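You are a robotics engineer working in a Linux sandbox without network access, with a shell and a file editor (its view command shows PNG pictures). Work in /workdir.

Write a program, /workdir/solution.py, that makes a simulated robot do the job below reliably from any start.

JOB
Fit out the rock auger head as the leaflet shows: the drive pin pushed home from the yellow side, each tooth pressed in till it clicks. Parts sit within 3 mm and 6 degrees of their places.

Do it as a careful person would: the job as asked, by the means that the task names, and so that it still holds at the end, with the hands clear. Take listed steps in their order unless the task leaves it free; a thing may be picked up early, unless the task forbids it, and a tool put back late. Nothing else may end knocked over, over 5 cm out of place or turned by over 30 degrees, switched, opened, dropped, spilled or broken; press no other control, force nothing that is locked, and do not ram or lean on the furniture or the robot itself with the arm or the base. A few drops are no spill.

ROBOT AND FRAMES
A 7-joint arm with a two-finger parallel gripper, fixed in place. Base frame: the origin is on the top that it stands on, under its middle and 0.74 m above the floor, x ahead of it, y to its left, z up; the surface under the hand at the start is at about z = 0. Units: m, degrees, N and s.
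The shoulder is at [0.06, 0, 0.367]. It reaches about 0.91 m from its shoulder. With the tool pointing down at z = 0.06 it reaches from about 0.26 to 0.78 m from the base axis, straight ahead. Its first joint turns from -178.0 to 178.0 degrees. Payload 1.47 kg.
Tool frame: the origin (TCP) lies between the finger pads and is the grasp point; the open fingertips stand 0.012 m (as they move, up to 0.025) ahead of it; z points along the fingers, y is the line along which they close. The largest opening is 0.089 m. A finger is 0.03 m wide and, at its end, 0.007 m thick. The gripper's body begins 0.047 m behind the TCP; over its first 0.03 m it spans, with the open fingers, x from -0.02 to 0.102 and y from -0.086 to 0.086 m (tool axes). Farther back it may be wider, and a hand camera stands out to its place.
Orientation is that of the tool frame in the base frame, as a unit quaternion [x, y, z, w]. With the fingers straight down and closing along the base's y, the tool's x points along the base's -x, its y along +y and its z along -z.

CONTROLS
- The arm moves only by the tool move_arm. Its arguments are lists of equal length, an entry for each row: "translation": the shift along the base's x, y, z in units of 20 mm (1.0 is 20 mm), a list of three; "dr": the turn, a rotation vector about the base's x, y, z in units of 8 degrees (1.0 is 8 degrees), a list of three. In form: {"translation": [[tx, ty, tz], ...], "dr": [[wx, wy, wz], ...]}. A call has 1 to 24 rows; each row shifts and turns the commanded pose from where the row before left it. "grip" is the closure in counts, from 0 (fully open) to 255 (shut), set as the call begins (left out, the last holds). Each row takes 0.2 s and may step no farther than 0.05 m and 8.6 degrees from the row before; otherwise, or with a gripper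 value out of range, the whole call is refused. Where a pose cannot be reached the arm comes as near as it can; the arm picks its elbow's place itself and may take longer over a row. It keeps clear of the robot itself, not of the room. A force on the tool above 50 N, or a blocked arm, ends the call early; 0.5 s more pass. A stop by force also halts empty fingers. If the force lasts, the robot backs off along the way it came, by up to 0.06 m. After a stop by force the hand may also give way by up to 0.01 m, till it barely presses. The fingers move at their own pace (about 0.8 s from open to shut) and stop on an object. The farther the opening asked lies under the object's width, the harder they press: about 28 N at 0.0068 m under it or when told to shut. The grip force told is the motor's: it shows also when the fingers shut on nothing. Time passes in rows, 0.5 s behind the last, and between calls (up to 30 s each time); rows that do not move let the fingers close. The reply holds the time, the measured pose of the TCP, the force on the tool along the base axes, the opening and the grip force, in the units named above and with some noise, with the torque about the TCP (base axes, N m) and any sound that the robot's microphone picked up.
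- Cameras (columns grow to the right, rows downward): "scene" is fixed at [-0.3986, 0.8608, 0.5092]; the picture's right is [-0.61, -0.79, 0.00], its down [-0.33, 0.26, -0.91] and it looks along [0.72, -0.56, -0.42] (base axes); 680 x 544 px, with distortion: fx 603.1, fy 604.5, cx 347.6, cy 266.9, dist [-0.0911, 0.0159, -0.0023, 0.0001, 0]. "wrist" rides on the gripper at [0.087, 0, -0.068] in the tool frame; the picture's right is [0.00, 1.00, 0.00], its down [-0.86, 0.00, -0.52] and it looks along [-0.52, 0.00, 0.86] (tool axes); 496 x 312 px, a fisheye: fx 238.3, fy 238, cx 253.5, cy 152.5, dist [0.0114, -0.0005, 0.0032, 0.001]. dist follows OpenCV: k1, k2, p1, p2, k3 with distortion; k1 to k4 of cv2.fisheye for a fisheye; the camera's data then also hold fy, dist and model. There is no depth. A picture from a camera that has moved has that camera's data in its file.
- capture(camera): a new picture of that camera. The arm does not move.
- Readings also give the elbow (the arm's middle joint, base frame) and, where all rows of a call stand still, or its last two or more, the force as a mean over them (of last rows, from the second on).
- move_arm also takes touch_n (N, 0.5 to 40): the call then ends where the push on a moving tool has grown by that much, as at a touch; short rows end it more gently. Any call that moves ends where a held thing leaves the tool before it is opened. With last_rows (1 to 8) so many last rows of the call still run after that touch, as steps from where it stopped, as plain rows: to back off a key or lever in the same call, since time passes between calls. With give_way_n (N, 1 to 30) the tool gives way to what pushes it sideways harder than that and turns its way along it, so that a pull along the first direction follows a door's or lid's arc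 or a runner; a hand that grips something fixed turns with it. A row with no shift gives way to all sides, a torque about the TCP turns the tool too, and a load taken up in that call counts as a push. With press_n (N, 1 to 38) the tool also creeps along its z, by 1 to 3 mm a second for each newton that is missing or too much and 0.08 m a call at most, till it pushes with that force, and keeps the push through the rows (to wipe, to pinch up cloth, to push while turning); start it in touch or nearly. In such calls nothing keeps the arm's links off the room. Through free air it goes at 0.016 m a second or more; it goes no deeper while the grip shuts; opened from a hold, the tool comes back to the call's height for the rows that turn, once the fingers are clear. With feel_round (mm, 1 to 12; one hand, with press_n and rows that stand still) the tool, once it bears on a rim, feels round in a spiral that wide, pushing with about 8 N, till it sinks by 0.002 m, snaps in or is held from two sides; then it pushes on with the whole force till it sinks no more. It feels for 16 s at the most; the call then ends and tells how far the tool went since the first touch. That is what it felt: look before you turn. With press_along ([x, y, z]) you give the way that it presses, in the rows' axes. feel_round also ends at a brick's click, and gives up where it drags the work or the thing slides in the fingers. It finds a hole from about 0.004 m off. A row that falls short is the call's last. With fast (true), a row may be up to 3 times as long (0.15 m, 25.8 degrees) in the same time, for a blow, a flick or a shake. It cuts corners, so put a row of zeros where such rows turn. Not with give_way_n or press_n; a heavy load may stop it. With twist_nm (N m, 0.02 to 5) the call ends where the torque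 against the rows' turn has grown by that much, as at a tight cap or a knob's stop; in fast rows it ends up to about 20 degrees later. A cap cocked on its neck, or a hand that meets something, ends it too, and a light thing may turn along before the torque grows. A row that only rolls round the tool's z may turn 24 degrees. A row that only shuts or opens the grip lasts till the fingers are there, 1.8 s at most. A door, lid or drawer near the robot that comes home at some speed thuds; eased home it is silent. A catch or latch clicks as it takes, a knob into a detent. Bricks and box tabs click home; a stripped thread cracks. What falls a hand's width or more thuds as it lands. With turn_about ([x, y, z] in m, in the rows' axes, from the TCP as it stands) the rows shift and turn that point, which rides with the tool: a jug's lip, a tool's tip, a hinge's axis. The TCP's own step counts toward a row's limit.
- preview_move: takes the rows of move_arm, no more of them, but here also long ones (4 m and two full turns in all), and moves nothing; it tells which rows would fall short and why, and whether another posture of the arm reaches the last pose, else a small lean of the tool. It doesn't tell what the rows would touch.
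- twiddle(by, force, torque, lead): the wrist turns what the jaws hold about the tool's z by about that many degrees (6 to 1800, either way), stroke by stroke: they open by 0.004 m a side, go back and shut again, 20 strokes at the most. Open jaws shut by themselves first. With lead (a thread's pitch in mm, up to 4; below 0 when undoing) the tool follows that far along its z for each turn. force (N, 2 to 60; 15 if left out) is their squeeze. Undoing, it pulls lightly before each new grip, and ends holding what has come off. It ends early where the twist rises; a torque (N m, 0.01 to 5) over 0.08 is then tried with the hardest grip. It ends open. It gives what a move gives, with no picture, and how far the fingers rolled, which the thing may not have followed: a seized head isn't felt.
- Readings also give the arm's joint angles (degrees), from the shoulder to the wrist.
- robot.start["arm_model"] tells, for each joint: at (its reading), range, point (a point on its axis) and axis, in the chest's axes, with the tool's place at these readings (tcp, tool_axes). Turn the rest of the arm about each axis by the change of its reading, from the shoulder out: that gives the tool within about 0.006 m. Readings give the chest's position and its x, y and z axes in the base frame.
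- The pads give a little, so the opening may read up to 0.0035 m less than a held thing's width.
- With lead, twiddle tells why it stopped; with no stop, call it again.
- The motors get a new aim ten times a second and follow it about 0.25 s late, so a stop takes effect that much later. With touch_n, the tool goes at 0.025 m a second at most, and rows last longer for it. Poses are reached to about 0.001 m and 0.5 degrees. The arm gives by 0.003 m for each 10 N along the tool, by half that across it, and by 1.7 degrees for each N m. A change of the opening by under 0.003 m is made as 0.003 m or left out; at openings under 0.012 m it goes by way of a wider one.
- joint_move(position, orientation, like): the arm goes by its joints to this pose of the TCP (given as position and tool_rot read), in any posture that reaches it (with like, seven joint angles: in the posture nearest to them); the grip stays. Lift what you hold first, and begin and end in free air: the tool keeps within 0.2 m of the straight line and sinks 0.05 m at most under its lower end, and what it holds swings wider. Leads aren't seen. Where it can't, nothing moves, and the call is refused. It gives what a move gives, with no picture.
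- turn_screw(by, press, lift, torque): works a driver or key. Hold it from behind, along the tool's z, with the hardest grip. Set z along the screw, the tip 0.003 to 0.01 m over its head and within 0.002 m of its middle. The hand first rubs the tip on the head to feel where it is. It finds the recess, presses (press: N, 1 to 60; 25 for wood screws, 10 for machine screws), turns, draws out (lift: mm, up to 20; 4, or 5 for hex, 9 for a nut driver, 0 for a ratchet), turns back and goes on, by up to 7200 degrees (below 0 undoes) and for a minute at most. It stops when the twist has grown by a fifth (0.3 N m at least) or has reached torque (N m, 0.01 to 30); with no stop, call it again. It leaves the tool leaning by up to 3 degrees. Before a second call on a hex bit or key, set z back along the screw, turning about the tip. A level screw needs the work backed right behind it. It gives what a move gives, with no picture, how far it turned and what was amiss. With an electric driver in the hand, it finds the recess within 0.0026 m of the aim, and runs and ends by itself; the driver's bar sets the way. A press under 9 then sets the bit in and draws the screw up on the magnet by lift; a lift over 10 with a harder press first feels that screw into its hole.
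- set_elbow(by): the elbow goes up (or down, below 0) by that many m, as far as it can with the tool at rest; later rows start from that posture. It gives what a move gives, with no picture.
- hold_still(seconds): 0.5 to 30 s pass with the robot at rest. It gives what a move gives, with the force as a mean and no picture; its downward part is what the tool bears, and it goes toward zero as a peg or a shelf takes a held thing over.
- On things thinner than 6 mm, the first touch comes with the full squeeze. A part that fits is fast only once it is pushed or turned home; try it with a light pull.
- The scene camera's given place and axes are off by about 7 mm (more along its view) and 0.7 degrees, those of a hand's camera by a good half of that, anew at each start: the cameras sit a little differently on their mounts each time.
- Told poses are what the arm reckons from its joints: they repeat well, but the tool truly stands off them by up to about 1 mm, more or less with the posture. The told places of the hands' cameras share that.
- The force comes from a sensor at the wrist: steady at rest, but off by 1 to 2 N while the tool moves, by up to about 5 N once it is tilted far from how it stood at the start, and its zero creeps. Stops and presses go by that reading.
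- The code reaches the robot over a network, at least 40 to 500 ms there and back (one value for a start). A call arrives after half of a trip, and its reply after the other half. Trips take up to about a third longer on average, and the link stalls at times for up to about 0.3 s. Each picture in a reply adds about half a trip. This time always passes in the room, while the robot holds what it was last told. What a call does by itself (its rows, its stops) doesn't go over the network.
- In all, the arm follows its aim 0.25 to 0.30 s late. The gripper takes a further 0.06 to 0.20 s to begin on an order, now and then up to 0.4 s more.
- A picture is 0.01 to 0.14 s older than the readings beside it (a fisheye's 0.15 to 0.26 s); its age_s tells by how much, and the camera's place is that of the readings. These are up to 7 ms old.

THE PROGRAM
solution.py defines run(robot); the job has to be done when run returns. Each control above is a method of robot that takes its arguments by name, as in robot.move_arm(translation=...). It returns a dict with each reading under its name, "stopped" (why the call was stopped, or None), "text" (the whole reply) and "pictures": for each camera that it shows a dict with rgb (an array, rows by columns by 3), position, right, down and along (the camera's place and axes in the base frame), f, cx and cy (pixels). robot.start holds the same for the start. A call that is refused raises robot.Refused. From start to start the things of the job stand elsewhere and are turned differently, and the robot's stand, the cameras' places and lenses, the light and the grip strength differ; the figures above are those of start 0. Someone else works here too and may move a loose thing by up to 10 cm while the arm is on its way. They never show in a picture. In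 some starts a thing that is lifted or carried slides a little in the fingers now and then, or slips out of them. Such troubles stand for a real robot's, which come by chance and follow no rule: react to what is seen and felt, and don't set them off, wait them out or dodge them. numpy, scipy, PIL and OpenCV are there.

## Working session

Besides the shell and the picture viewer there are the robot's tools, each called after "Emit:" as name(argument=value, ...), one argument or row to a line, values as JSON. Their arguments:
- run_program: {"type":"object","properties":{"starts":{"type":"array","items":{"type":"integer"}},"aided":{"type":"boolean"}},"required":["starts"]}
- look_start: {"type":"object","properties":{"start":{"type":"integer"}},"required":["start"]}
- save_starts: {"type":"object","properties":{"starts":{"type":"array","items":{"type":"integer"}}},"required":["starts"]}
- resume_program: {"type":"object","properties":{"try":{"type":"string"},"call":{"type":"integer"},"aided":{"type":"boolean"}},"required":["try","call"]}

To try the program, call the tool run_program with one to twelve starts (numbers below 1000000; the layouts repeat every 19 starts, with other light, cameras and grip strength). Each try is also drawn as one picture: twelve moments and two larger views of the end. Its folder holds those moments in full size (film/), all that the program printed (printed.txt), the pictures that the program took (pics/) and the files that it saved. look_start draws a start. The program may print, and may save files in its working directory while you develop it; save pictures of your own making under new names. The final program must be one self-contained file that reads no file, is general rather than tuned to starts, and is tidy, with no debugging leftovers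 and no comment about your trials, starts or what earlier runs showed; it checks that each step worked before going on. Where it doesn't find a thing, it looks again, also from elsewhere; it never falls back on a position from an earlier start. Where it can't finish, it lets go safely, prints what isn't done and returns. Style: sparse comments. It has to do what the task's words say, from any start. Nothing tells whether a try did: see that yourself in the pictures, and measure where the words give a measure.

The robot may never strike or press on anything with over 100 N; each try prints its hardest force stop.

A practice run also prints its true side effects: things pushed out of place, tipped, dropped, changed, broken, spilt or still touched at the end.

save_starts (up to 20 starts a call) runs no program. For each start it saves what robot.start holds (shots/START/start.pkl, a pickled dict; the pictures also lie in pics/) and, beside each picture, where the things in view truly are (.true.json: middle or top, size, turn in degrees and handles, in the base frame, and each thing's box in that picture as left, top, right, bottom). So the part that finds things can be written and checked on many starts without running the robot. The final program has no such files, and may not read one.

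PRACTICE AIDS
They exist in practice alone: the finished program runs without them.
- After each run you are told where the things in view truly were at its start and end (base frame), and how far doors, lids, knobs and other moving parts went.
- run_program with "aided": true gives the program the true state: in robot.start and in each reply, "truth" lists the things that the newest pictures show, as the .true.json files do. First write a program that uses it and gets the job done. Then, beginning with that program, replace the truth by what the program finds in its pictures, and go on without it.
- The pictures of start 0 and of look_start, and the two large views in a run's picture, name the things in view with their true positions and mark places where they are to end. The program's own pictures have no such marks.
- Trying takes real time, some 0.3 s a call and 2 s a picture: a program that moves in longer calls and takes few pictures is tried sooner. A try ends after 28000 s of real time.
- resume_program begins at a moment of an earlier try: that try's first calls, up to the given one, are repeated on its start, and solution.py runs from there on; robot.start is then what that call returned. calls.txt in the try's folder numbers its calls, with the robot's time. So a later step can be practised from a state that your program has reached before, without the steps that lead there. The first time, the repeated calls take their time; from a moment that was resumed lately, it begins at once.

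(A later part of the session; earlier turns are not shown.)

```bash
cd /workdir; cat src/p3_arm.py
```

```text
# ---------------------------------------------------------------- the arm

FULL_OPENING = 0.0888
FIXED = [Body('stand', np.eye(4)), Body('column', np.eye(4))]


def crank(opening):
    return np.arccos((35.47 - (FULL_OPENING - opening) / MM / 2) / 55)


def tip_reach(opening):
    """How far the fingertips stand ahead of the TCP."""
    return (55 * np.sin(crank(opening)) - 29.6) * MM


def bar(a, b, half):
    along = unit(np.subtract(b, a))
    return Loft('black', 0, np.linalg.norm(np.subtract(b, a)), half, at=pose(np.array(a) * MM, swing(EZ, along)))


class Hand:
    """The gripper at one opening: its shape, and skin points with the margin that each needs."""
    made = {}

    @classmethod
    def at(cls, opening):
        key = round(opening / MM)
        if key not in cls.made:
            cls.made[key] = cls(key * MM)
        return cls.made[key]

    def __init__(self, opening):
        w, e, a = opening / MM / 2, tip_reach(opening) / MM, crank(opening) - np.radians(31.5)
        knee = (35 + 49 * np.cos(a), -91 + 49 * np.sin(a))
        fingers, links = [], []
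        for s in (-1, 1):
            fingers += [box('black', (-15, 15), (s * w, s * (w + 7)), (e - 38, e)),
                        box('black', (-9, 9), (s * (w + 7), s * (w + 13.5)), (e - 40, e - 10))]
            joints = [(0, s * (w + 10), e - 46), (0, s * (w + 26), e - 61), (0, s * knee[0], knee[1]), (0, s * 35, -91)]
            links += [box('black', (-16, 16), (s * (w + 2), s * (w + 17)), (e - 70, e - 38))]
            links += [bar(p, q, (8, 7)) for p, q in zip(joints, joints[1:])]
        body = [Loft('white', -85, -47, (32, 56), (21, 54)), Loft('white', -150, -85, (39, 48), (34, 56)),
                Loft('white', -245, -150, 48), box('black', (-58, -30), (-21, 21), (-122, -80)),
                box('black', (74, 108), (-17, 17), (-102, -65)), bar((35, 0, -126), (90, 0, -85), (6, 8))]
        self.shape = Shape(fingers + links)
        groups = [(fingers, 4.5, 0), (links, 9, 2), (body, 14, 5)]
        skins = [np.vstack([piece.skin(step * MM) for piece in pieces]) for pieces, step, _ in groups]
        self.points = np.vstack(skins)
        self.margins = np.concatenate([np.full(len(p), group[2] * MM) for p, group in zip(skins, groups)])
        self.corners = np.vstack([piece.corners for piece in fingers + links + body])


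def clearance(Ts, points, bodies, margins=0.0, far=0.02, table=True):
    """For each pose, the least room between the points and the bodies."""
    P = apply(Ts, points)
    flat = P.reshape(-1, 3)
    room = np.minimum(flat[:, 2], far) if table else np.full(len(flat), far)
    low, high = flat.min(0), flat.max(0)
    for body in bodies:
        if np.linalg.norm(np.clip(body.middle, low, high) - body.middle) < body.shape.radius + far:
            room = np.minimum(room, body.distance(flat, far))
    return (room.reshape(P.shape[:2]) - margins).min(1)


def hand_room(Ts, opening, bodies, far=0.02, table=True):
    hand = Hand.at(opening)
    return clearance(Ts, hand.points, bodies, hand.margins, far, table)


class Kinematics:
    def __init__(self, start):
        model, chest = start['arm_model'], np.array(start['chest position'])
        self.at, self.limits = np.array(model['at']), np.array(model['range'])
        self.points, self.axes = np.array(model['point']) + chest, unit(model['axis'])
        self.tool = pose(model['tcp'] + chest, Rotation.from_matrix(np.array(model['tool_axes']).T).as_matrix())
        self.cross = [np.cross(np.eye(3), a) for a in self.axes]

    def chain(self, Q):
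        """Tool poses, joint points and joint axes for rows of joint angles."""
        turn = np.radians(Q - self.at)
        R, t = np.tile(np.eye(3), (len(Q), 1, 1)), np.zeros((len(Q), 3))
        points, axes = np.zeros((2, len(Q), 7, 3))
        for j, K in enumerate(self.cross):
            points[:, j], axes[:, j] = R @ self.points[j] + t, R @ self.axes[j]
            R = R @ (np.eye(3) + np.sin(turn[:, j, None, None]) * K + (1 - np.cos(turn[:, j, None, None])) * (K @ K))
            t = points[:, j] - R @ self.points[j]
        T = np.tile(np.eye(4), (len(Q), 1, 1))
        T[:, :3, :3], T[:, :3, 3] = R, t
        return T @ self.tool, points, axes

    def seed(self, Ts, elbow):
        wrist = Ts[:, :3, 3] - 0.247 * Ts[:, :3, 2] - self.points[1]
        azimuth = np.degrees(np.arctan2(wrist[:, 1], wrist[:, 0]))
        out = np.clip(np.hypot(wrist[:, 0], wrist[:, 1]), 0.25, 0.7)
        Q = np.zeros((len(Ts), 7)) + [0, 0, elbow, 0, 0, 50, 0]
        Q[:, 1], Q[:, 3] = 150 * (out - 0.36), 140 - 200 * (out - 0.3)
        Q[:, 0] = azimuth - 0.85 * elbow
        local = np.swapaxes(self.chain(Q)[0][:, :3, :3], 1, 2) @ Ts[:, :3, :3]
        Q[:, 6] = np.degrees(np.arctan2(local[:, 1, 0] - local[:, 0, 1], local[:, 0, 0] + local[:, 1, 1]))
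        return Q

    def solve(self, Ts, Q, rounds=20):
        """Joint angles for tool poses, with the third joint kept as it is in Q."""
        Q, free = Q.copy(), [0, 1, 3, 4, 5, 6]
        miss, live = np.zeros(len(Q)), np.arange(len(Q))
        for _ in range(rounds):
            T, points, axes = self.chain(Q[live])
            turn = Rotation.from_matrix(Ts[live, :3, :3] @ np.swapaxes(T[:, :3, :3], 1, 2)).as_rotvec()
            error = np.c_[Ts[live, :3, 3] - T[:, :3, 3], 0.25 * turn]
            miss[live] = np.linalg.norm(error, axis=1)
            J = np.concatenate([np.cross(axes, T[:, None, :3, 3] - points), 0.25 * axes], 2)[:, free]
            step = np.degrees(np.linalg.solve(J @ np.swapaxes(J, 1, 2) + 1e-4 * np.eye(6), J @ error[..., None]))[..., 0]
            Q[np.ix_(live, free)] += step / np.maximum(1, np.abs(step).max(1, keepdims=True) / 20)
            Q[:, 3] = np.maximum(Q[:, 3], 26)
            live = live[miss[live] > 1e-4]
            if not len(live):
                break
        return Q, miss < 5e-4

    def strain(self, Q):
        """0 for an easy posture, more near limits, the stretched arm, the straight wrist or the stand; inf beyond."""
        gap = np.minimum(Q - self.limits[:, 0], self.limits[:, 1] - Q)
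        _, points, axes = self.chain(Q)
        spheres = [(points[:, 3], 0.075), (points[:, 4], 0.06), (points[:, 6], 0.05)]
        spheres += [(points[:, 4] - t * axes[:, 4], 0.05) for t in (0.08, 0.16, 0.24, 0.32)]
        room = np.min([FIXED[0].distance(p, 0.2) - r for p, r in spheres]
                      + [FIXED[1].distance(p, 0.2) - r for p, r in spheres[1:4]], 0)
        slack = np.c_[(gap[:, [0, 1, 2, 4, 5, 6]].min(1) - 8) / 25, (gap[:, 3] - 5) / 12, (Q[:, 3] - 31) / 18,
                      (np.abs(Q[:, 5]) - 6) / 22, (room - 0.005) / 0.04]
        return np.where(slack.min(1) > 0, np.sum((1 - np.minimum(slack, 1)) ** 2, 1) + 0.3 * (Q[:, 5] < 0), np.inf)

    def link_room(self, Q, bodies):
        _, points, axes = self.chain(Q)
        spheres = [(points[:, 4], 0.075), (points[:, 6], 0.06)]
        spheres += [(points[:, 4] - t * axes[:, 4], 0.055) for t in (0.08, 0.16, 0.24)]
        return np.min([np.minimum(b.distance(p, 0.12), p[:, 2]) - r for p, r in spheres for b in bodies or FIXED[:1]], 0)

    def reach(self, chains, bodies=()):
        """Postures along chains of poses (n, k, 4, 4) and the strain of each chain."""
        best, cost = np.zeros(chains.shape[:2] + (7,)), np.full(len(chains), np.inf)
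        for elbow in (0, 35, -35):
            i = np.flatnonzero(cost > 0.4)
            if not len(i):
                break
            Q, path, total = self.seed(chains[i, 0], elbow), [], np.full(len(i), 0.2 * (elbow != 0))
            worst = np.zeros(len(i))
            for k in range(chains.shape[1]):
                last, ok, live = Q, np.zeros(len(i), bool), np.isfinite(total + worst)
                Q = Q.copy()
                if live.any():
                    Q[live], ok[live] = self.solve(chains[i[live], k], Q[live], 12 if k else 24)
                if k:
                    total += np.maximum(np.abs(Q - last).max(1) - 35, 0) / 25
                if ok.any():
                    worst[ok] = np.maximum(worst[ok], self.strain(Q[ok]))
                    ok[ok] = self.link_room(Q[ok], bodies) > 0
                total[~ok] = np.inf
                path.append(Q)
            better = total + worst < cost[i]
            best[i[better]], cost[i[better]] = np.stack(path, 1)[better], (total + worst)[better]
        return best, cost


class Arm:
    """Moves of the tool. Every move starts from the measured pose."""

    def __init__(self, robot):
        self.robot, self.kin = robot, Kinematics(robot.start)
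        self.sounds = []
        self.note(robot.start)

    def note(self, reply):
        self.reply = reply
        self.T = pose(reply['position'], Rotation.from_quat(reply['tool_rot']).as_matrix())
        self.q, self.opening = np.array(reply['joint angles']), reply['grip_width']
        self.force = np.array(reply['ft_force'])
        return reply

    def rows(self, poses):
        poses = [self.T] + list(poses)
        return {'translation': [((b[:3, 3] - a[:3, 3]) / 0.02).tolist() for a, b in zip(poses, poses[1:])],
                'dr': [(spin_of(b[:3, :3] @ a[:3, :3].T) / 8).tolist() for a, b in zip(poses, poses[1:])]}

    def allows(self, poses):
        try:
            return 'fall short' not in self.robot.preview_move(**self.rows(poses))['text']
        except self.robot.Refused:
            return False

    def follow(self, poses, step=0.04, **options):
        """Runs through the poses, easing in and out."""
        poses = [self.T] + list(poses)
        spans = [max(d / step, a / 7.5, 1e-6) for d, a in map(apart, poses, poses[1:])]
        marks = np.r_[0, np.cumsum(spans)]
        pace = np.r_[0.5, np.ones(int(marks[-1])), 0.6, 0.25]
        dense = []
        for s in np.cumsum(pace) / pace.sum() * marks[-1]:
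            k = min(np.searchsorted(marks, s, 'right') - 1, len(spans) - 1)
            dense.append(between(poses[k], poses[k + 1], (s - marks[k]) / spans[k]))
        dense.append(dense[-1])
        while dense:
            chunk, dense = dense[:22], dense[22:]
            reply = self.note(self.robot.move_arm(**self.rows(chunk + chunk[-1:]), **options))
            shift, turn = apart(self.T, chunk[-1])
            if reply['stopped'] or shift > 0.008 or turn > 4:
                return False
            if dense and max(np.divide(apart(self.T, dense[0]), (0.049, 8.4))) > 1:
                dense.insert(0, between(self.T, dense[0], 0.5))
        return True

    def go(self, T, step=0.03, exact=False):
        if not self.follow([T], step):
            raise Trouble('a move was cut short: %s' % (self.reply['stopped'] or 'out of reach'))
        shift, turn = apart(self.T, T)
        if exact and (shift > 0.00025 or turn > 0.25):
            self.note(self.robot.move_arm(**self.rows([T, T])))

    def grip(self, opening):
        counts = int(np.clip(round(255 * (1 - opening / FULL_OPENING)), 0, 255))
        self.note(self.robot.move_arm(**self.rows([self.T] * 2), grip=counts))

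    def rest(self, seconds=0.5):
        self.note(self.robot.hold_still(seconds=seconds))

    def route(self, goal, bodies, load):
        """A path in joint space on which hand, load and arm stay clear."""
        def raised(q, height):
            T = self.kin.chain(q[None])[0]
            flat = T[0, :2, 3] - self.kin.points[1, :2]
            T[0, :2, 3] += unit(flat) * (np.clip(np.linalg.norm(flat), 0.32, 0.6) - np.linalg.norm(flat))
            T[0, 2, 3] = max(T[0, 2, 3], height)
            return self.kin.solve(T, q[None])[0][0]

        def room(Q):
            Ts = self.kin.chain(Q)[0]
            free = np.minimum(hand_room(Ts, self.opening, bodies + FIXED, 0.04), self.kin.link_room(Q, bodies) + 0.02)
            return free if load is None else np.minimum(free, clearance(Ts, load, bodies + FIXED, far=0.04))

        ends = room(np.array([self.q, goal]))
        ways = [[]]
        for height in (0.16, 0.24, 0.32, 0.4):
            a, b = raised(self.q, height), raised(goal, height)
            ways += [[raised((self.q + goal) / 2, height)], [a, b]]
        best = (-0.012, None)
        for way in ways:
            stops = [self.q] + way + [goal]
            Q = np.vstack([np.linspace(a, b, int(max(np.abs(b - a) / [2, 2, 2, 2.5, 5, 4, 8])) + 2)[1:]
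                           for a, b in zip(stops, stops[1:])])
            P = self.kin.chain(Q)[0][:, :3, 3]
            want = np.min([np.full(len(P), 0.025)] + [end - 0.001 + 0.2 * np.linalg.norm(P - p, axis=1)
                                                      for end, p in zip(ends, (self.T[:3, 3], P[-1]))], 0)
            free = room(Q)
            lack = (free - want).min() if free.min() > min(ends.min() - 0.001, 0.004) else -1
            if lack >= 0:
                return Q
            if lack > best[0]:
                best = (lack, Q)
        if best[1] is None:
            raise Trouble('no clear way')
        return best[1]

    def set_posture(self, q, T):
        try:
            self.note(self.robot.joint_move(position=T[:3, 3].tolist(), like=q.tolist(),
                                            orientation=Rotation.from_matrix(T[:3, :3]).as_quat().tolist()))
        except self.robot.Refused:
            return False
        return not self.reply['stopped']

    def travel(self, q, T, bodies, load=None):
        """Goes round everything to the pose T, in the posture q."""
        poses = list(self.kin.chain(self.route(q, bodies, load))[0][:-1]) + [T]
        if self.allows(poses[::-(len(poses) // 20 + 1)][::-1]) and self.follow(poses):
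            if np.abs(self.q - q).max() > 25:
                self.set_posture(q, T)
            return
        raise Trouble('the arm cannot go that way')
```

```bash
cd /workdir; cat src/p4_vision.py src/p6_scene.py; cat dev/hook.py dev/run_survey.py dev/build.sh dev/geo.py
```

```text
# ---------------------------------------------------------------- pictures

WOOD = np.array([175.0, 145.0, 100.0])
# For each colour, the mix of red, green and blue that falls at its edge and is blind to shade on wood.
CONTRAST = {'blue': (-0.45, 0, 0.78), 'red': (0.65, -0.78, 0), 'orange': (0.65, -0.78, 0), 'brass': (0.25, 0.3, -0.87),
            'yellow': (0.3, 0.3, -0.7), 'steel': (-0.35, -0.18, 0.87), 'white': (-0.2, 0.1, 0.87),
            'dark': (-0.75, -0.45, 0.1), 'hole': (-0.58, -0.58, -0.58)}


class Shot:
    """A picture with its camera, and for the hand's camera the tool's pose and opening."""

    def __init__(self, picture, tool=None, opening=None):
        R = Rotation.from_matrix(np.array([picture['right'], picture['down'], picture['along']]).T).as_matrix()
        self.told = self.T = pose(picture['position'], R)
        self.focal = np.array([picture['f'], picture.get('fy', picture['f'])])
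        self.centre = np.array([picture['cx'], picture['cy']])
        self.k, self.fisheye = np.array(picture.get('dist', [0] * 5), float), picture.get('model') == 'fisheye'
        self.tool, self.opening = tool, opening
        self.raw = cv2.GaussianBlur(np.asarray(picture['rgb'], np.float32), (0, 0), 0.6)
        self.size = np.array(self.raw.shape[1::-1])
        self.balance(np.ones(3))

    def balance(self, gain):
        self.rgb, self.maps = self.raw * gain.astype(np.float32), {}

    def wood(self):
        """The colour of the commonest warm pixels."""
        r, g, b = self.raw[::3, ::3].reshape(-1, 3).T
        warm = (r > 60) & (r < 250) & (b > 0.35 * r) & (b < 0.8 * r) & (g > 0.66 * r) & (g < r)
        return np.c_[r, g, b][warm]

    def project(self, P, T=None):
        T, k = self.T if T is None else T, self.k
        Q = (P - T[:3, 3]) @ T[:3, :3]
        if self.fisheye:
            r = np.hypot(Q[..., 0], Q[..., 1]) + 1e-12
            t = np.minimum(np.arctan2(r, Q[..., 2]), 1.6)
            return Q[..., :2] * (t * np.polyval([*k[3::-1], 1], t * t) / r)[..., None] * self.focal + self.centre
        x, y = (np.clip(Q[..., i] / np.maximum(Q[..., 2], 1e-3), -1.2, 1.2) for i in (0, 1))
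        r2 = x * x + y * y
        g = 1 + r2 * (k[0] + r2 * (k[1] + r2 * k[4]))
        return np.stack([x * g + 2 * k[2] * x * y + k[3] * (r2 + 2 * x * x),
                         y * g + k[2] * (r2 + 2 * y * y) + 2 * k[3] * x * y], -1) * self.focal + self.centre

    def rays(self, uv):
        m, k = (np.asarray(uv, float) - self.centre) / self.focal, self.k
        d = np.hypot(m[..., 0], m[..., 1]) + 1e-12
        t = d
        for _ in range(5):
            t = d / np.polyval([*k[3::-1], 1] if self.fisheye else [k[1], k[0], 1], t * t)
        t = t if self.fisheye else np.arctan(t)
        return np.concatenate([m * (np.sin(t) / d)[..., None], np.cos(t)[..., None]], -1) @ self.T[:3, :3].T

    def on_level(self, uv, z):
        ray = self.rays(uv)
        return self.T[:3, 3] + ray * ((z - self.T[2, 3]) / np.minimum(ray[..., 2], -0.05))[..., None]

    def inside(self, uv, rim=4):
        ok = np.all((uv > rim) & (uv < self.size - 1 - rim), -1)
        return ok & (np.linalg.norm(uv - self.centre, axis=-1) < 255 - rim) if self.fisheye else ok

    def sample(self, image, uv, how=cv2.INTER_LINEAR):
        uv = uv.astype(np.float32)
        return cv2.remap(image, uv[..., 0], uv[..., 1], how, borderMode=cv2.BORDER_REPLICATE)

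    def likeness(self, colour):
        """How much each pixel looks like the colour, 0 to 1."""
        if colour not in self.maps:
            r, g, b = np.moveaxis(self.rgb + 4, 2, 0)
            light, cold, redness = (r + g + b) / 3, 2 * b / (r + g), r / g

            def up(v, lo, hi):
                return np.clip((v - lo) / (hi - lo), 0, 1)

            self.maps[colour] = {
                'blue': lambda: up(b / r, 1.3, 1.9) * up(g / r, 1.15, 1.45) * up(g, 45, 70),
                'red': lambda: up(redness, 1.6, 2.3) * up(b / g, 0.62, 0.8),
                'orange': lambda: up(redness, 1.4, 1.75) * up(b / g, 0.8, 0.62),
                'brass': lambda: up(cold, 0.56, 0.44) * up(redness, 1.55, 1.38),
                'yellow': lambda: up(cold, 0.55, 0.4) * up(redness, 1.6, 1.4) * up(light, 70, 110),
                'steel': lambda: up(cold, 0.72, 0.88) * up(b / r, 1.6, 1.3) * up(light, 45, 70),
                'grey': lambda: up(cold, 0.75, 0.9) * up(b / r, 1.7, 1.4) * up(light, 190, 160),
                'white': lambda: up(cold, 0.72, 0.84) * up(b, 125, 165),
                'dark': lambda: up(cold, 0.68, 0.82) * up(light, 125, 95) * up(b / r, 1.7, 1.4),
            }[colour]().astype(np.float32)
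        return self.maps[colour]

    def blockers(self, bodies):
        return list(bodies) + ([] if self.tool is None else [Body('hand', self.tool, Hand.at(self.opening).shape)])

    def free_run(self, rays, bodies):
        """How far each ray gets before one of the bodies or the fingers stop it."""
        run = np.full(len(rays), np.inf)
        for body in self.blockers(bodies):
            run = np.minimum(run, body.hits(self.T[:3, 3], rays).min(0))
        return run

    def sees(self, P, bodies, slack=0.003):
        to = P - self.T[:3, 3]
        return self.inside(self.project(P)) & (self.free_run(unit(to), bodies) > np.linalg.norm(to, axis=1) - slack)


def circle(centre, axis, radius, n=28):
    t = np.arange(n) * 2 * np.pi / n
    out = np.c_[np.cos(t), np.sin(t), np.zeros(n)] @ (np.eye(3) if abs(axis[2]) > 0.999 else swing(EZ, axis)).T
    return centre + radius * out, np.cross(axis, out), out


def segment(a, b, out, gap=0.003):
    n = int(np.clip(np.linalg.norm(b - a) / gap, 2, 24))
    share = (np.arange(n)[:, None] + 1) / (n + 1)
    return a + share * (b - a), np.tile(unit(b - a), (n, 1)), np.tile(out, (n, 1))


def contour(piece, eye):
    """Curves on a loft that may bound it as seen from the eye: points, tangents and outward directions."""
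    if piece.round:
        curves = [circle(z * EZ, EZ, r, int(12 + 1000 * r)) for z, r in zip(piece.z, piece.size)]
        eye = apply(inv(piece.at), eye)
        slope = np.diff(piece.size)[0] / np.diff(piece.z)[0]
        lean = (piece.size[0] + slope * (eye[2] - piece.z[0])) / np.hypot(*eye[:2])
        for side in (-1, 1) if abs(lean) < 0.95 else ():
            t = np.arctan2(eye[1], eye[0]) + side * np.arccos(lean)
            out = np.array([np.cos(t), np.sin(t), 0])
            curves.append(segment(*(r * out + z * EZ for z, r in zip(piece.z, piece.size)), out, 0.002))
        R = piece.at[:3, :3].T
        return [(apply(piece.at, P), along @ R, out @ R) for P, along, out in curves]
    low, high = piece.rings
    pairs = [(ring[i - 1], ring[i]) for ring in (low, high) for i in range(4)] + list(zip(low, high))
    return [segment(a, b, unit((a + b) / 2 - piece.middle)) for a, b in pairs]


class Edges:
    """Model edge points of one body in one picture, in the body's frame."""

    def __init__(self, shot, T, curves):
        self.shot = shot
        self.P, along, out = (np.vstack([c[0][i] for c in curves]) for i in range(3))
        self.contrast = np.vstack([np.tile(CONTRAST.get(colour, (0, 0, 0)), (len(c[0]), 1)) for c, colour in curves])
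        self.uv = shot.project(apply(T, self.P))
        tangent = unit(shot.project(apply(T, self.P + 1e-4 * along)) - self.uv)
        self.normal = np.c_[-tangent[:, 1], tangent[:, 0]]
        self.normal *= np.sign(np.sum(self.normal * (shot.project(apply(T, self.P + 1e-4 * out)) - self.uv), 1))[:, None]

    def keep(self, which):
        self.P, self.contrast, self.uv, self.normal = (a[which] for a in (self.P, self.contrast, self.uv, self.normal))

    def measure(self, width):
        """Finds each edge along its normal."""
        s = np.arange(-width - 1, width + 1.01, 0.25)
        line = self.uv[:, None] + self.normal[:, None] * s[:, None]
        side = np.c_[-self.normal[:, 1], self.normal[:, 0]][:, None]
        profile = sum(self.shot.sample(self.shot.rgb, line + k * side, cv2.INTER_CUBIC) for k in (-0.8, 0, 0.8)) / 3
        fall, s = (profile[:, :-6] - profile[:, 6:]) / 1.5, s[3:-3]
        fall = np.where(self.contrast.any(1)[:, None], np.einsum('nsc,nc->ns', fall, self.contrast),
                        np.linalg.norm(fall, axis=2))
        a, b, c = fall[:, :-2], fall[:, 1:-1], fall[:, 2:]
        merit = np.where((b >= a) & (b >= c), b, 0) * np.exp(-0.5 * (s[1:-1] / width) ** 2)
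        n, i = np.arange(len(b)), merit.argmax(1)
        a, b, c = a[n, i], b[n, i], c[n, i]
        offset = s[1:-1][i] + 0.25 * np.clip(0.5 * (a - c) / np.minimum(a - 2 * b + c, -1e-6), -1, 1)
        self.found = self.uv + self.normal * offset[:, None]
        self.weight = np.where(merit[n, i] > 0, np.clip((b - 2.5) / 7, 0, 1), 0)

    def misses(self, T, camera=None):
        return np.sum((self.shot.project(apply(T, self.P), camera) - self.found) * self.normal, 1)


def part_edges(body, shot, others):
    """The outline of a body and the rims of its holes, as far as the picture shows them."""
    eye, lofts = apply(inv(body.T), shot.T[:3, 3]), body.shape.lofts
    curves = [(c, piece.colour) for piece in lofts if piece.colour in CONTRAST for c in contour(piece, eye)]
    holes = [(circle(c, a, r), 'hole') for c, a, r in body.shape.holes if unit(eye - c) @ a > 0.45]
    edges = Edges(shot, body.T, curves + holes)
    names = np.concatenate([np.full(len(c[0]), colour, object) for c, colour in curves + holes])
    palette = np.array([piece.colour for piece in lofts] + [''], object)
    distance = np.linalg.norm(apply(body.T, edges.P) - shot.T[:3, 3], axis=1)
    ok, shown = shot.inside(edges.uv), []
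    for offset in (-1, 0.8, 2.5):
        rays = shot.rays(edges.uv + offset * edges.normal)
        shown.append(palette[np.vstack([body.hits(shot.T[:3, 3], rays), np.full(len(rays), 9.0)]).argmin(0)])
    for offset in (-2, 2):
        ok &= shot.free_run(shot.rays(edges.uv + offset * edges.normal), others) > distance - 0.002
    ok &= body.hits(shot.T[:3, 3], shot.rays(edges.uv)).min(0) > distance - 0.003
    ok &= (names == 'hole') | ((shown[0] == names) & (shown[1] != names) & (shown[2] != names))
    minor = np.isin(names, ['dark', 'steel']) & (shown[2] != '')
    if body.kind == 'collar':
        edges.contrast[names == 'hole'] = np.negative(CONTRAST['steel'])
        ok &= (names != 'hole') | ((edges.P - [0, 0, 0.01]) @ eye > -0.3 * 0.018 * np.hypot(*eye[:2]))
    edges.keep(ok & ~minor)
    return edges


def head_edges(body, shot, others):
    eye, curves = apply(inv(body.T), shot.T[:3, 3]), []
    for T in POCKETS:
        facing = unit(eye - T[:3, 3]) @ T[:3, 2]
        if facing > 0.35:
            curves += [(circle(T[:3, 3], T[:3, 2], 0.01212), 'hole'), (circle(T[:3, 3], T[:3, 2], 0.01883), None)]
        if facing < 0.85:
            curves += [(c, None) for c in contour(Loft('grey', -23, -2, 18.83, at=T), eye)[2:]]
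    curves += [(segment(WEDGE[0], WEDGE[1], -EY), 'yellow'), (segment(WEDGE[2], WEDGE[3], EY), 'yellow'),
               (circle(0.09 * EZ, EZ, 0.0279), None)]
    if eye[0] < 0.1:
        curves.append((segment(WEDGE[1], WEDGE[2], EX), 'yellow'))
    edges = Edges(shot, body.T, curves)
    distance = np.linalg.norm(apply(body.T, edges.P) - shot.T[:3, 3], axis=1)
    ok = shot.inside(edges.uv) & (body.hits(shot.T[:3, 3], shot.rays(edges.uv + 0.5 * edges.normal)).min(0) > distance - 0.009)
    for offset in (-3, 3):
        ok &= shot.free_run(shot.rays(edges.uv + offset * edges.normal), others) > distance - 0.012
    edges.keep(ok)
    return edges


def nudged(T, pivot, axes, x):
    """T shifted by x[:3] mm and turned by x[3:] degrees about the pivot, both in the given axes."""
    R = spin(axes @ x[3:6])
    return pose(pivot - R @ pivot + axes @ x[:3] * MM, R) @ T


def fit(body, shots, others, spread, widths=(5, 3, 2), axes=np.eye(3), mount=None):
    """Fits a body's pose to the edges in the shots; spread is its prior in mm and degrees.

    With mount, a prior for the error of the camera's place, that error is fitted too.
    Returns the pose, the share of edge points that agree, their number and the camera's correction.
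    """
    spread = np.r_[spread, np.zeros(6) if mount is None else mount]
    free, x, pivot = np.flatnonzero(spread), np.zeros(12), body.middle
    cameras, share, count = [shot.T for shot in shots], 0.0, 0
    finder = head_edges if body.kind == 'head' else part_edges

    def state(x):
        return nudged(body.T, pivot, axes, x[:6]), pose(x[6:9] * MM, spin(x[9:]))

    def misses(x):
        T, fix = state(x)
        return np.concatenate([e.misses(T, camera @ fix) for e, camera in sets])

    for width in widths:
        T, fix = state(x)
        for shot, camera in zip(shots, cameras):
            shot.T = camera @ fix
        sets = [(finder(Body(body.kind, T), shot, others), camera) for shot, camera in zip(shots, cameras)]
        sets = [(e, camera) for e, camera in sets if len(e.P) > 3]
        if not sets:
            break
        for e, _ in sets:
            e.measure(width)
        weight, r = np.concatenate([e.weight for e, _ in sets]), misses(x)
        J = np.stack([(misses(x + 1e-2 * np.eye(12)[i]) - r) / 1e-2 for i in free], 1)
        step, prior = np.zeros(len(free)), 1 / spread[free] ** 2
        for scale in np.geomspace(width, max(0.2 * width, 0.5), 8):
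            w = weight / (1 + ((r + J @ step) / scale) ** 2) ** 1.5
            step = -np.linalg.solve(J.T @ (J * w[:, None]) + np.diag(prior), J.T @ (w * r) + prior * x[free])
        x[free] += step
        good = (np.abs(r + J @ step) < 1) & (weight > 0.2)
        share, count = good.mean(), int(good.sum())
    for shot, camera in zip(shots, cameras):
        shot.T = camera
    T, fix = state(x)
    return T, share, count, fix


def level_map(shot, colours, z, low, cells, cell):
    """Likeness maps as seen from above on the level z, centred on zero; unseen cells are zero."""
    X = np.stack(np.meshgrid(*(low[i] + cell * np.arange(cells[i]) for i in (0, 1)), z, indexing='ij'), -1)[:, :, 0]
    uv = shot.project(X)
    return [(shot.sample(shot.likeness(c), uv) - 0.5) * shot.inside(uv) for c in colours]


def match_level(shots, regions, z, centre, reach, headings, cell=0.004):
    """The place and heading at which flat regions (colour, polygons, weight) suit the pictures best."""
    half = int(max(np.abs(p).max() for _, polygons, _ in regions for p in polygons) * 1.42 / cell) + 1
    cells = 2 * (int(reach / cell) + half) + 1
    low = np.array(centre[:2]) - cell * (cells // 2)
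    maps = np.mean([level_map(shot, [r[0] for r in regions], z, low, (cells, cells), cell) for shot in shots], 0)
    best = (-np.inf, None)
    for heading in headings:
        R, score = spin(EZ * heading), 0
        for (_, polygons, weight), seen in zip(regions, maps.astype(np.float32)):
            stamp = np.zeros((2 * half + 1,) * 2, np.float32)
            for polygon in polygons:
                corners = (np.asarray(polygon) @ R[:2, :2].T / cell + half)[:, ::-1]
                cv2.fillPoly(stamp, [np.round(corners * 16).astype(np.int32)], 1, shift=4)
            score = score + cv2.matchTemplate(seen, stamp * (2 * weight / stamp.sum()), cv2.TM_CCORR)
        i = np.unravel_index(score.argmax(), score.shape)
        if score[i] > best[0]:
            best = (score[i], pose([*(low + cell * (np.array(i) + half)), 0], R))
    return best[0] / sum(abs(r[2]) for r in regions), best[1]


def sector(a, b, inner, outer):
    t = np.radians(np.linspace(a, b, 8))
    arc = np.c_[np.cos(t), np.sin(t)]
    return np.vstack([arc * inner, arc[::-1] * outer])


def find_head(shot):
    """Looks for the yellow wedge in the grey flight."""
    beside = [sector(16, 50, 0.04, 0.1), sector(-45, -16, 0.04, 0.1)]
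    regions = [('yellow', [sector(-8, 8, 0.045, 0.102)], 2), ('grey', beside, 1), ('grey', [sector(50, 315, 0.01, 0.09)], 1)]
    score, T = match_level([shot], regions, 0.067, (0.3, 0), 0.72, range(0, 360, 10), 0.005)
    heading = np.degrees(np.arctan2(T[1, 0], T[0, 0]))
    return match_level([shot], regions, 0.067, T[:3, 3], 0.02, heading + np.arange(-9, 10, 1.5), 0.002)


# ---------------------------------------------------------------- knowing the table

class Scene:
    """Takes pictures and keeps track of where everything is."""

    def __init__(self, robot, arm):
        self.robot, self.arm = robot, arm
        self.mount = inv(arm.T) @ Shot(robot.start['pictures']['wrist']).told
        self.fix, self.gain = np.eye(4), None
        self.head = self.block = self.leaflet = None
        self.loose, self.fitted = [], []

    def bodies(self, but=None):
        return [b for b in [self.head, self.block, self.leaflet] + self.fitted + self.loose if b is not None and b is not but]

    def shoot(self):
        shot = Shot(self.robot.capture(camera='wrist')['pictures']['wrist'], self.arm.T, self.arm.opening)
        shot.T = shot.told @ self.fix
        shot.balance(WOOD / np.median(shot.wood(), 0) if self.gain is None else self.gain)
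        return shot

    def visit(self, poses, costs, load=None):
        """Travels to the best of the poses that can be had."""
        arm = self.arm
        Q, strain = arm.kin.reach(poses[:, None], self.bodies())
        costs = costs + strain + np.abs(Q[:, 0] - arm.q).max(1) / 250
        tries = 0
        for i in np.argsort(costs)[:min(np.isfinite(costs).sum(), 80)]:
            if hand_room(poses[i:i + 1], arm.opening, self.bodies() + FIXED, 0.03)[0] > 0.015 and tries < 6:
                try:
                    return arm.travel(Q[i, 0], poses[i], self.bodies(), load)
                except Trouble:
                    tries += 1
        raise Trouble('no place to look from')

    def view(self, target, distance, towards=-EZ):
        """A picture of the target, looking as nearly in the given direction as is easy."""
        looks = [-EZ] + [spin(EZ * a) @ spin(EY * b) @ -EZ for b in (15, 30, 45) for a in range(0, 360, 45)]
        cameras = np.array([pose(target - distance * d, swing(-EZ, d) @ spin(EZ * roll) @ DOWN @ spin(-EX * 8))
                            for d in looks for roll in range(0, 360, 30)])
        poses = cameras @ inv(self.mount)
        lean = np.degrees(np.arccos(-poses[:, 2, 2]))
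        self.visit(poses, np.repeat([angle(d, towards) / 25 for d in looks], 12) + (lean / 45) ** 2)
        return self.shoot()

    def seek_head(self):
        hints = []
        for name in ('wrist', 'scene'):
            shot = Shot(self.robot.start['pictures'][name])
            shot.balance(WOOD / np.median(shot.wood(), 0))
            hints.append(find_head(shot))
        places = [T[:3, 3] for score, T in sorted(hints, key=lambda h: -h[0]) if score > 0.6]
        places += [spin(EZ * a) @ [0.48, 0, 0] for a in (0, 40, -40, 80, -80)]
        for place in places:
            shot = self.view(place, 0.5)
            score, T = find_head(shot)
            if score > 0.75:
                self.head = Body('head', T)
                self.leaflet = Body('leaflet', T @ pose([-0.16, 0, 0]))
                X = apply(T, np.array([[x, y, 0] for x in np.arange(0.05, 0.25, 0.01) for y in np.arange(-0.25, 0.25, 0.01)]))
                seen = shot.sees(X, [self.head])
                self.gain = WOOD / np.median(shot.sample(shot.raw, shot.project(X[None, seen]))[0], 0)
                shot.balance(self.gain)
                return shot
        raise Trouble('the auger head was not found')

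    def calibrate(self, first):
        """Fits the head's pose and the camera's true place on the hand together."""
        over = self.head.T[:3, 3] + 0.215 * EZ
        outward = np.degrees(np.arctan2(over[1], over[0] - 0.06))
        shots = [first]
        for roll in np.array([135, 45, -45, -135]) * (1 if self.arm.q[6] > 0 else -1):
            turns = np.array([0, -15, 15])
            self.visit(np.array([pose(over, spin(EZ * (outward + 180 - roll + t)) @ DOWN) for t in turns]), np.abs(turns) / 15)
            shots.append(self.shoot())
        self.head.T, share, count, self.fix = fit(self.head, shots, [], [8, 8, 0, 0, 0, 3], (9, 7, 5, 3, 2, 1.5),
                                                  mount=[4, 4, 5, 0.4, 0.4, 0.4])
        for shot in shots:
            shot.T = shot.told @ self.fix
        if share < 0.6:
            raise Trouble('the auger head does not look as expected')
        return shots



# ---- dev hooks
import pickle, time
LOG=[]
_shoot=Scene.shoot
def _s(self):
    s=_shoot(self)
    LOG.append(dict(raw=np.clip(s.raw+.5,0,255).astype(np.uint8),told=s.told,T=s.T,tool=s.tool,opening=s.opening,gain=self.gain,t=self.arm.reply['time_s'],
      bodies=[(b.kind,b.T.copy()) for b in self.bodies()],nfit=len(self.fitted)))
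    return s
Scene.shoot=_s
def dump(**k): pickle.dump(dict(shots=LOG,**k),open('log.pkl','wb'))
np.set_printoptions(precision=2,suppress=True,linewidth=200)
_travel=Arm.travel
def _t(self,q,T,b,load=None):
    t=self.reply['time_s']
    try: _travel(self,q,T,b,load)
    except Trouble as e: print('travel fail',e,q,self.reply['text'][-150:]); raise

Arm.travel=_t
def run(robot):
    arm=Arm(robot);sc=Scene(robot,arm)
    try:
        first=sc.seek_head()
        for y in(-0.24,0.24): sc.view(apply(sc.head.T,np.array([0.04,y,0])),0.45)
        sc.calibrate(first)
        print('head',sc.head.T[:3,3]*1e3,spin_of(sc.head.T[:3,:3])[2],'fix',sc.fix[:3,3]*1e3,spin_of(sc.fix[:3,:3]))
    finally: dump(head=sc.head.T,fix=sc.fix)
#!/bin/bash
cd /workdir/src; cat p?_*.py > ../dev/sol.py
import numpy as np, cv2, json, pickle, glob, os
from scipy.spatial.transform import Rotation as Rot
def unit(v):
    v=np.asarray(v,float); return v/np.linalg.norm(v,axis=-1,keepdims=True)
class Cam:
    def __init__(s,p):
        s.pos=np.array(p['position'],float)
        R=np.array([p['right'],p['down'],p['along']],float).T
        u,_,vt=np.linalg.svd(R); s.R=u@vt
        s.f=np.array([p['f'],p.get('fy',p['f'])]); s.c=np.array([p['cx'],p['cy']])
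        s.k=np.array(p.get('dist',[0]*5),float); s.fish=p.get('model')=='fisheye'
        s.rgb=p.get('rgb')
    def proj(s,P):
        Q=(np.asarray(P,float)-s.pos)@s.R
        k=s.k
        if s.fish:
            r=np.hypot(Q[...,0],Q[...,1])+1e-12; t=np.arctan2(r,Q[...,2]); t2=t*t
            d=t*(1+t2*(k[0]+t2*(k[1]+t2*(k[2]+t2*k[3]))))
            return Q[...,:2]*(d/r)[...,None]*s.f+s.c
        x=Q[...,0]/Q[...,2];y=Q[...,1]/Q[...,2];r2=x*x+y*y
        g=1+r2*(k[0]+r2*(k[1]+r2*k[4]))
        return np.stack([x*g+2*k[2]*x*y+k[3]*(r2+2*x*x),y*g+k[2]*(r2+2*y*y)+2*k[3]*x*y],-1)*s.f+s.c
    def ray(s,uv):
        m=(np.asarray(uv,float)-s.c)/s.f;k=s.k
        if s.fish:
            d=np.hypot(m[...,0],m[...,1])+1e-12;t=d.copy()
            for _ in range(6):
                t2=t*t;t=d/(1+t2*(k[0]+t2*(k[1]+t2*(k[2]+t2*k[3]))))
            Q=np.concatenate([m*(np.sin(t)/d)[...,None],np.cos(t)[...,None]],-1)
        else:
            x,y=m[...,0].copy(),m[...,1].copy()
            for _ in range(8):
                r2=x*x+y*y;g=1+r2*(k[0]+r2*(k[1]+r2*k[4]))
                x,y=(m[...,0]-2*k[2]*x*y-k[3]*(r2+2*x*x))/g,(m[...,1]-k[2]*(r2+2*y*y)-2*k[3]*x*y)/g
            Q=unit(np.stack([x,y,np.ones_like(x)],-1))
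        return Q@s.R.T
    def at(s,uv,z):
        d=s.ray(uv);return s.pos+d*((z-s.pos[2])/d[...,2])[...,None]
def tri(cams,uvs):
    A=np.zeros((3,3));b=np.zeros(3)
    for c,uv in zip(cams,uvs):
        d=c.ray(uv);M=np.eye(3)-np.outer(d,d);A+=M;b+=M@c.pos
    return np.linalg.solve(A,b)
def start(s): return pickle.load(open(f'/workdir/shots/{s}/start.pkl','rb'))
def truth(s):
    T={}
    for c in('scene','wrist'):
        for t in json.load(open(f'/workdir/shots/{s}/pics/000_{c}.true.json'))['things']:
            T[(t['name'],tuple(t['centre']))]=t
    return list(T.values())
def load(run,cam='wrist'):
    out=[]
    for f in sorted(glob.glob(f'/workdir/runs/{run}*/pics/*_{cam}.json')):
        p=json.load(open(f));p['rgb']=cv2.imread(f[:-5]+'.png')[:,:,::-1].copy();p['name']=os.path.basename(f)[:-5];out.append(p)
    return out
def sheet(ims,cols,fn,scale=1,rgb=True):
    ims=[cv2.resize(np.ascontiguousarray(i),None,fx=scale,fy=scale,interpolation=cv2.INTER_CUBIC) for i in ims]
    for k,i in enumerate(ims): cv2.putText(i,str(k),(3,16),0,0.55,(255,0,255),2)
    while len(ims)%cols: ims.append(ims[0]*0)
    S=np.vstack([np.hstack(ims[i:i+cols]) for i in range(0,len(ims),cols)])
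    cv2.imwrite('/workdir/tmp/'+fn,S[:,:,::-1] if rgb else S)
```

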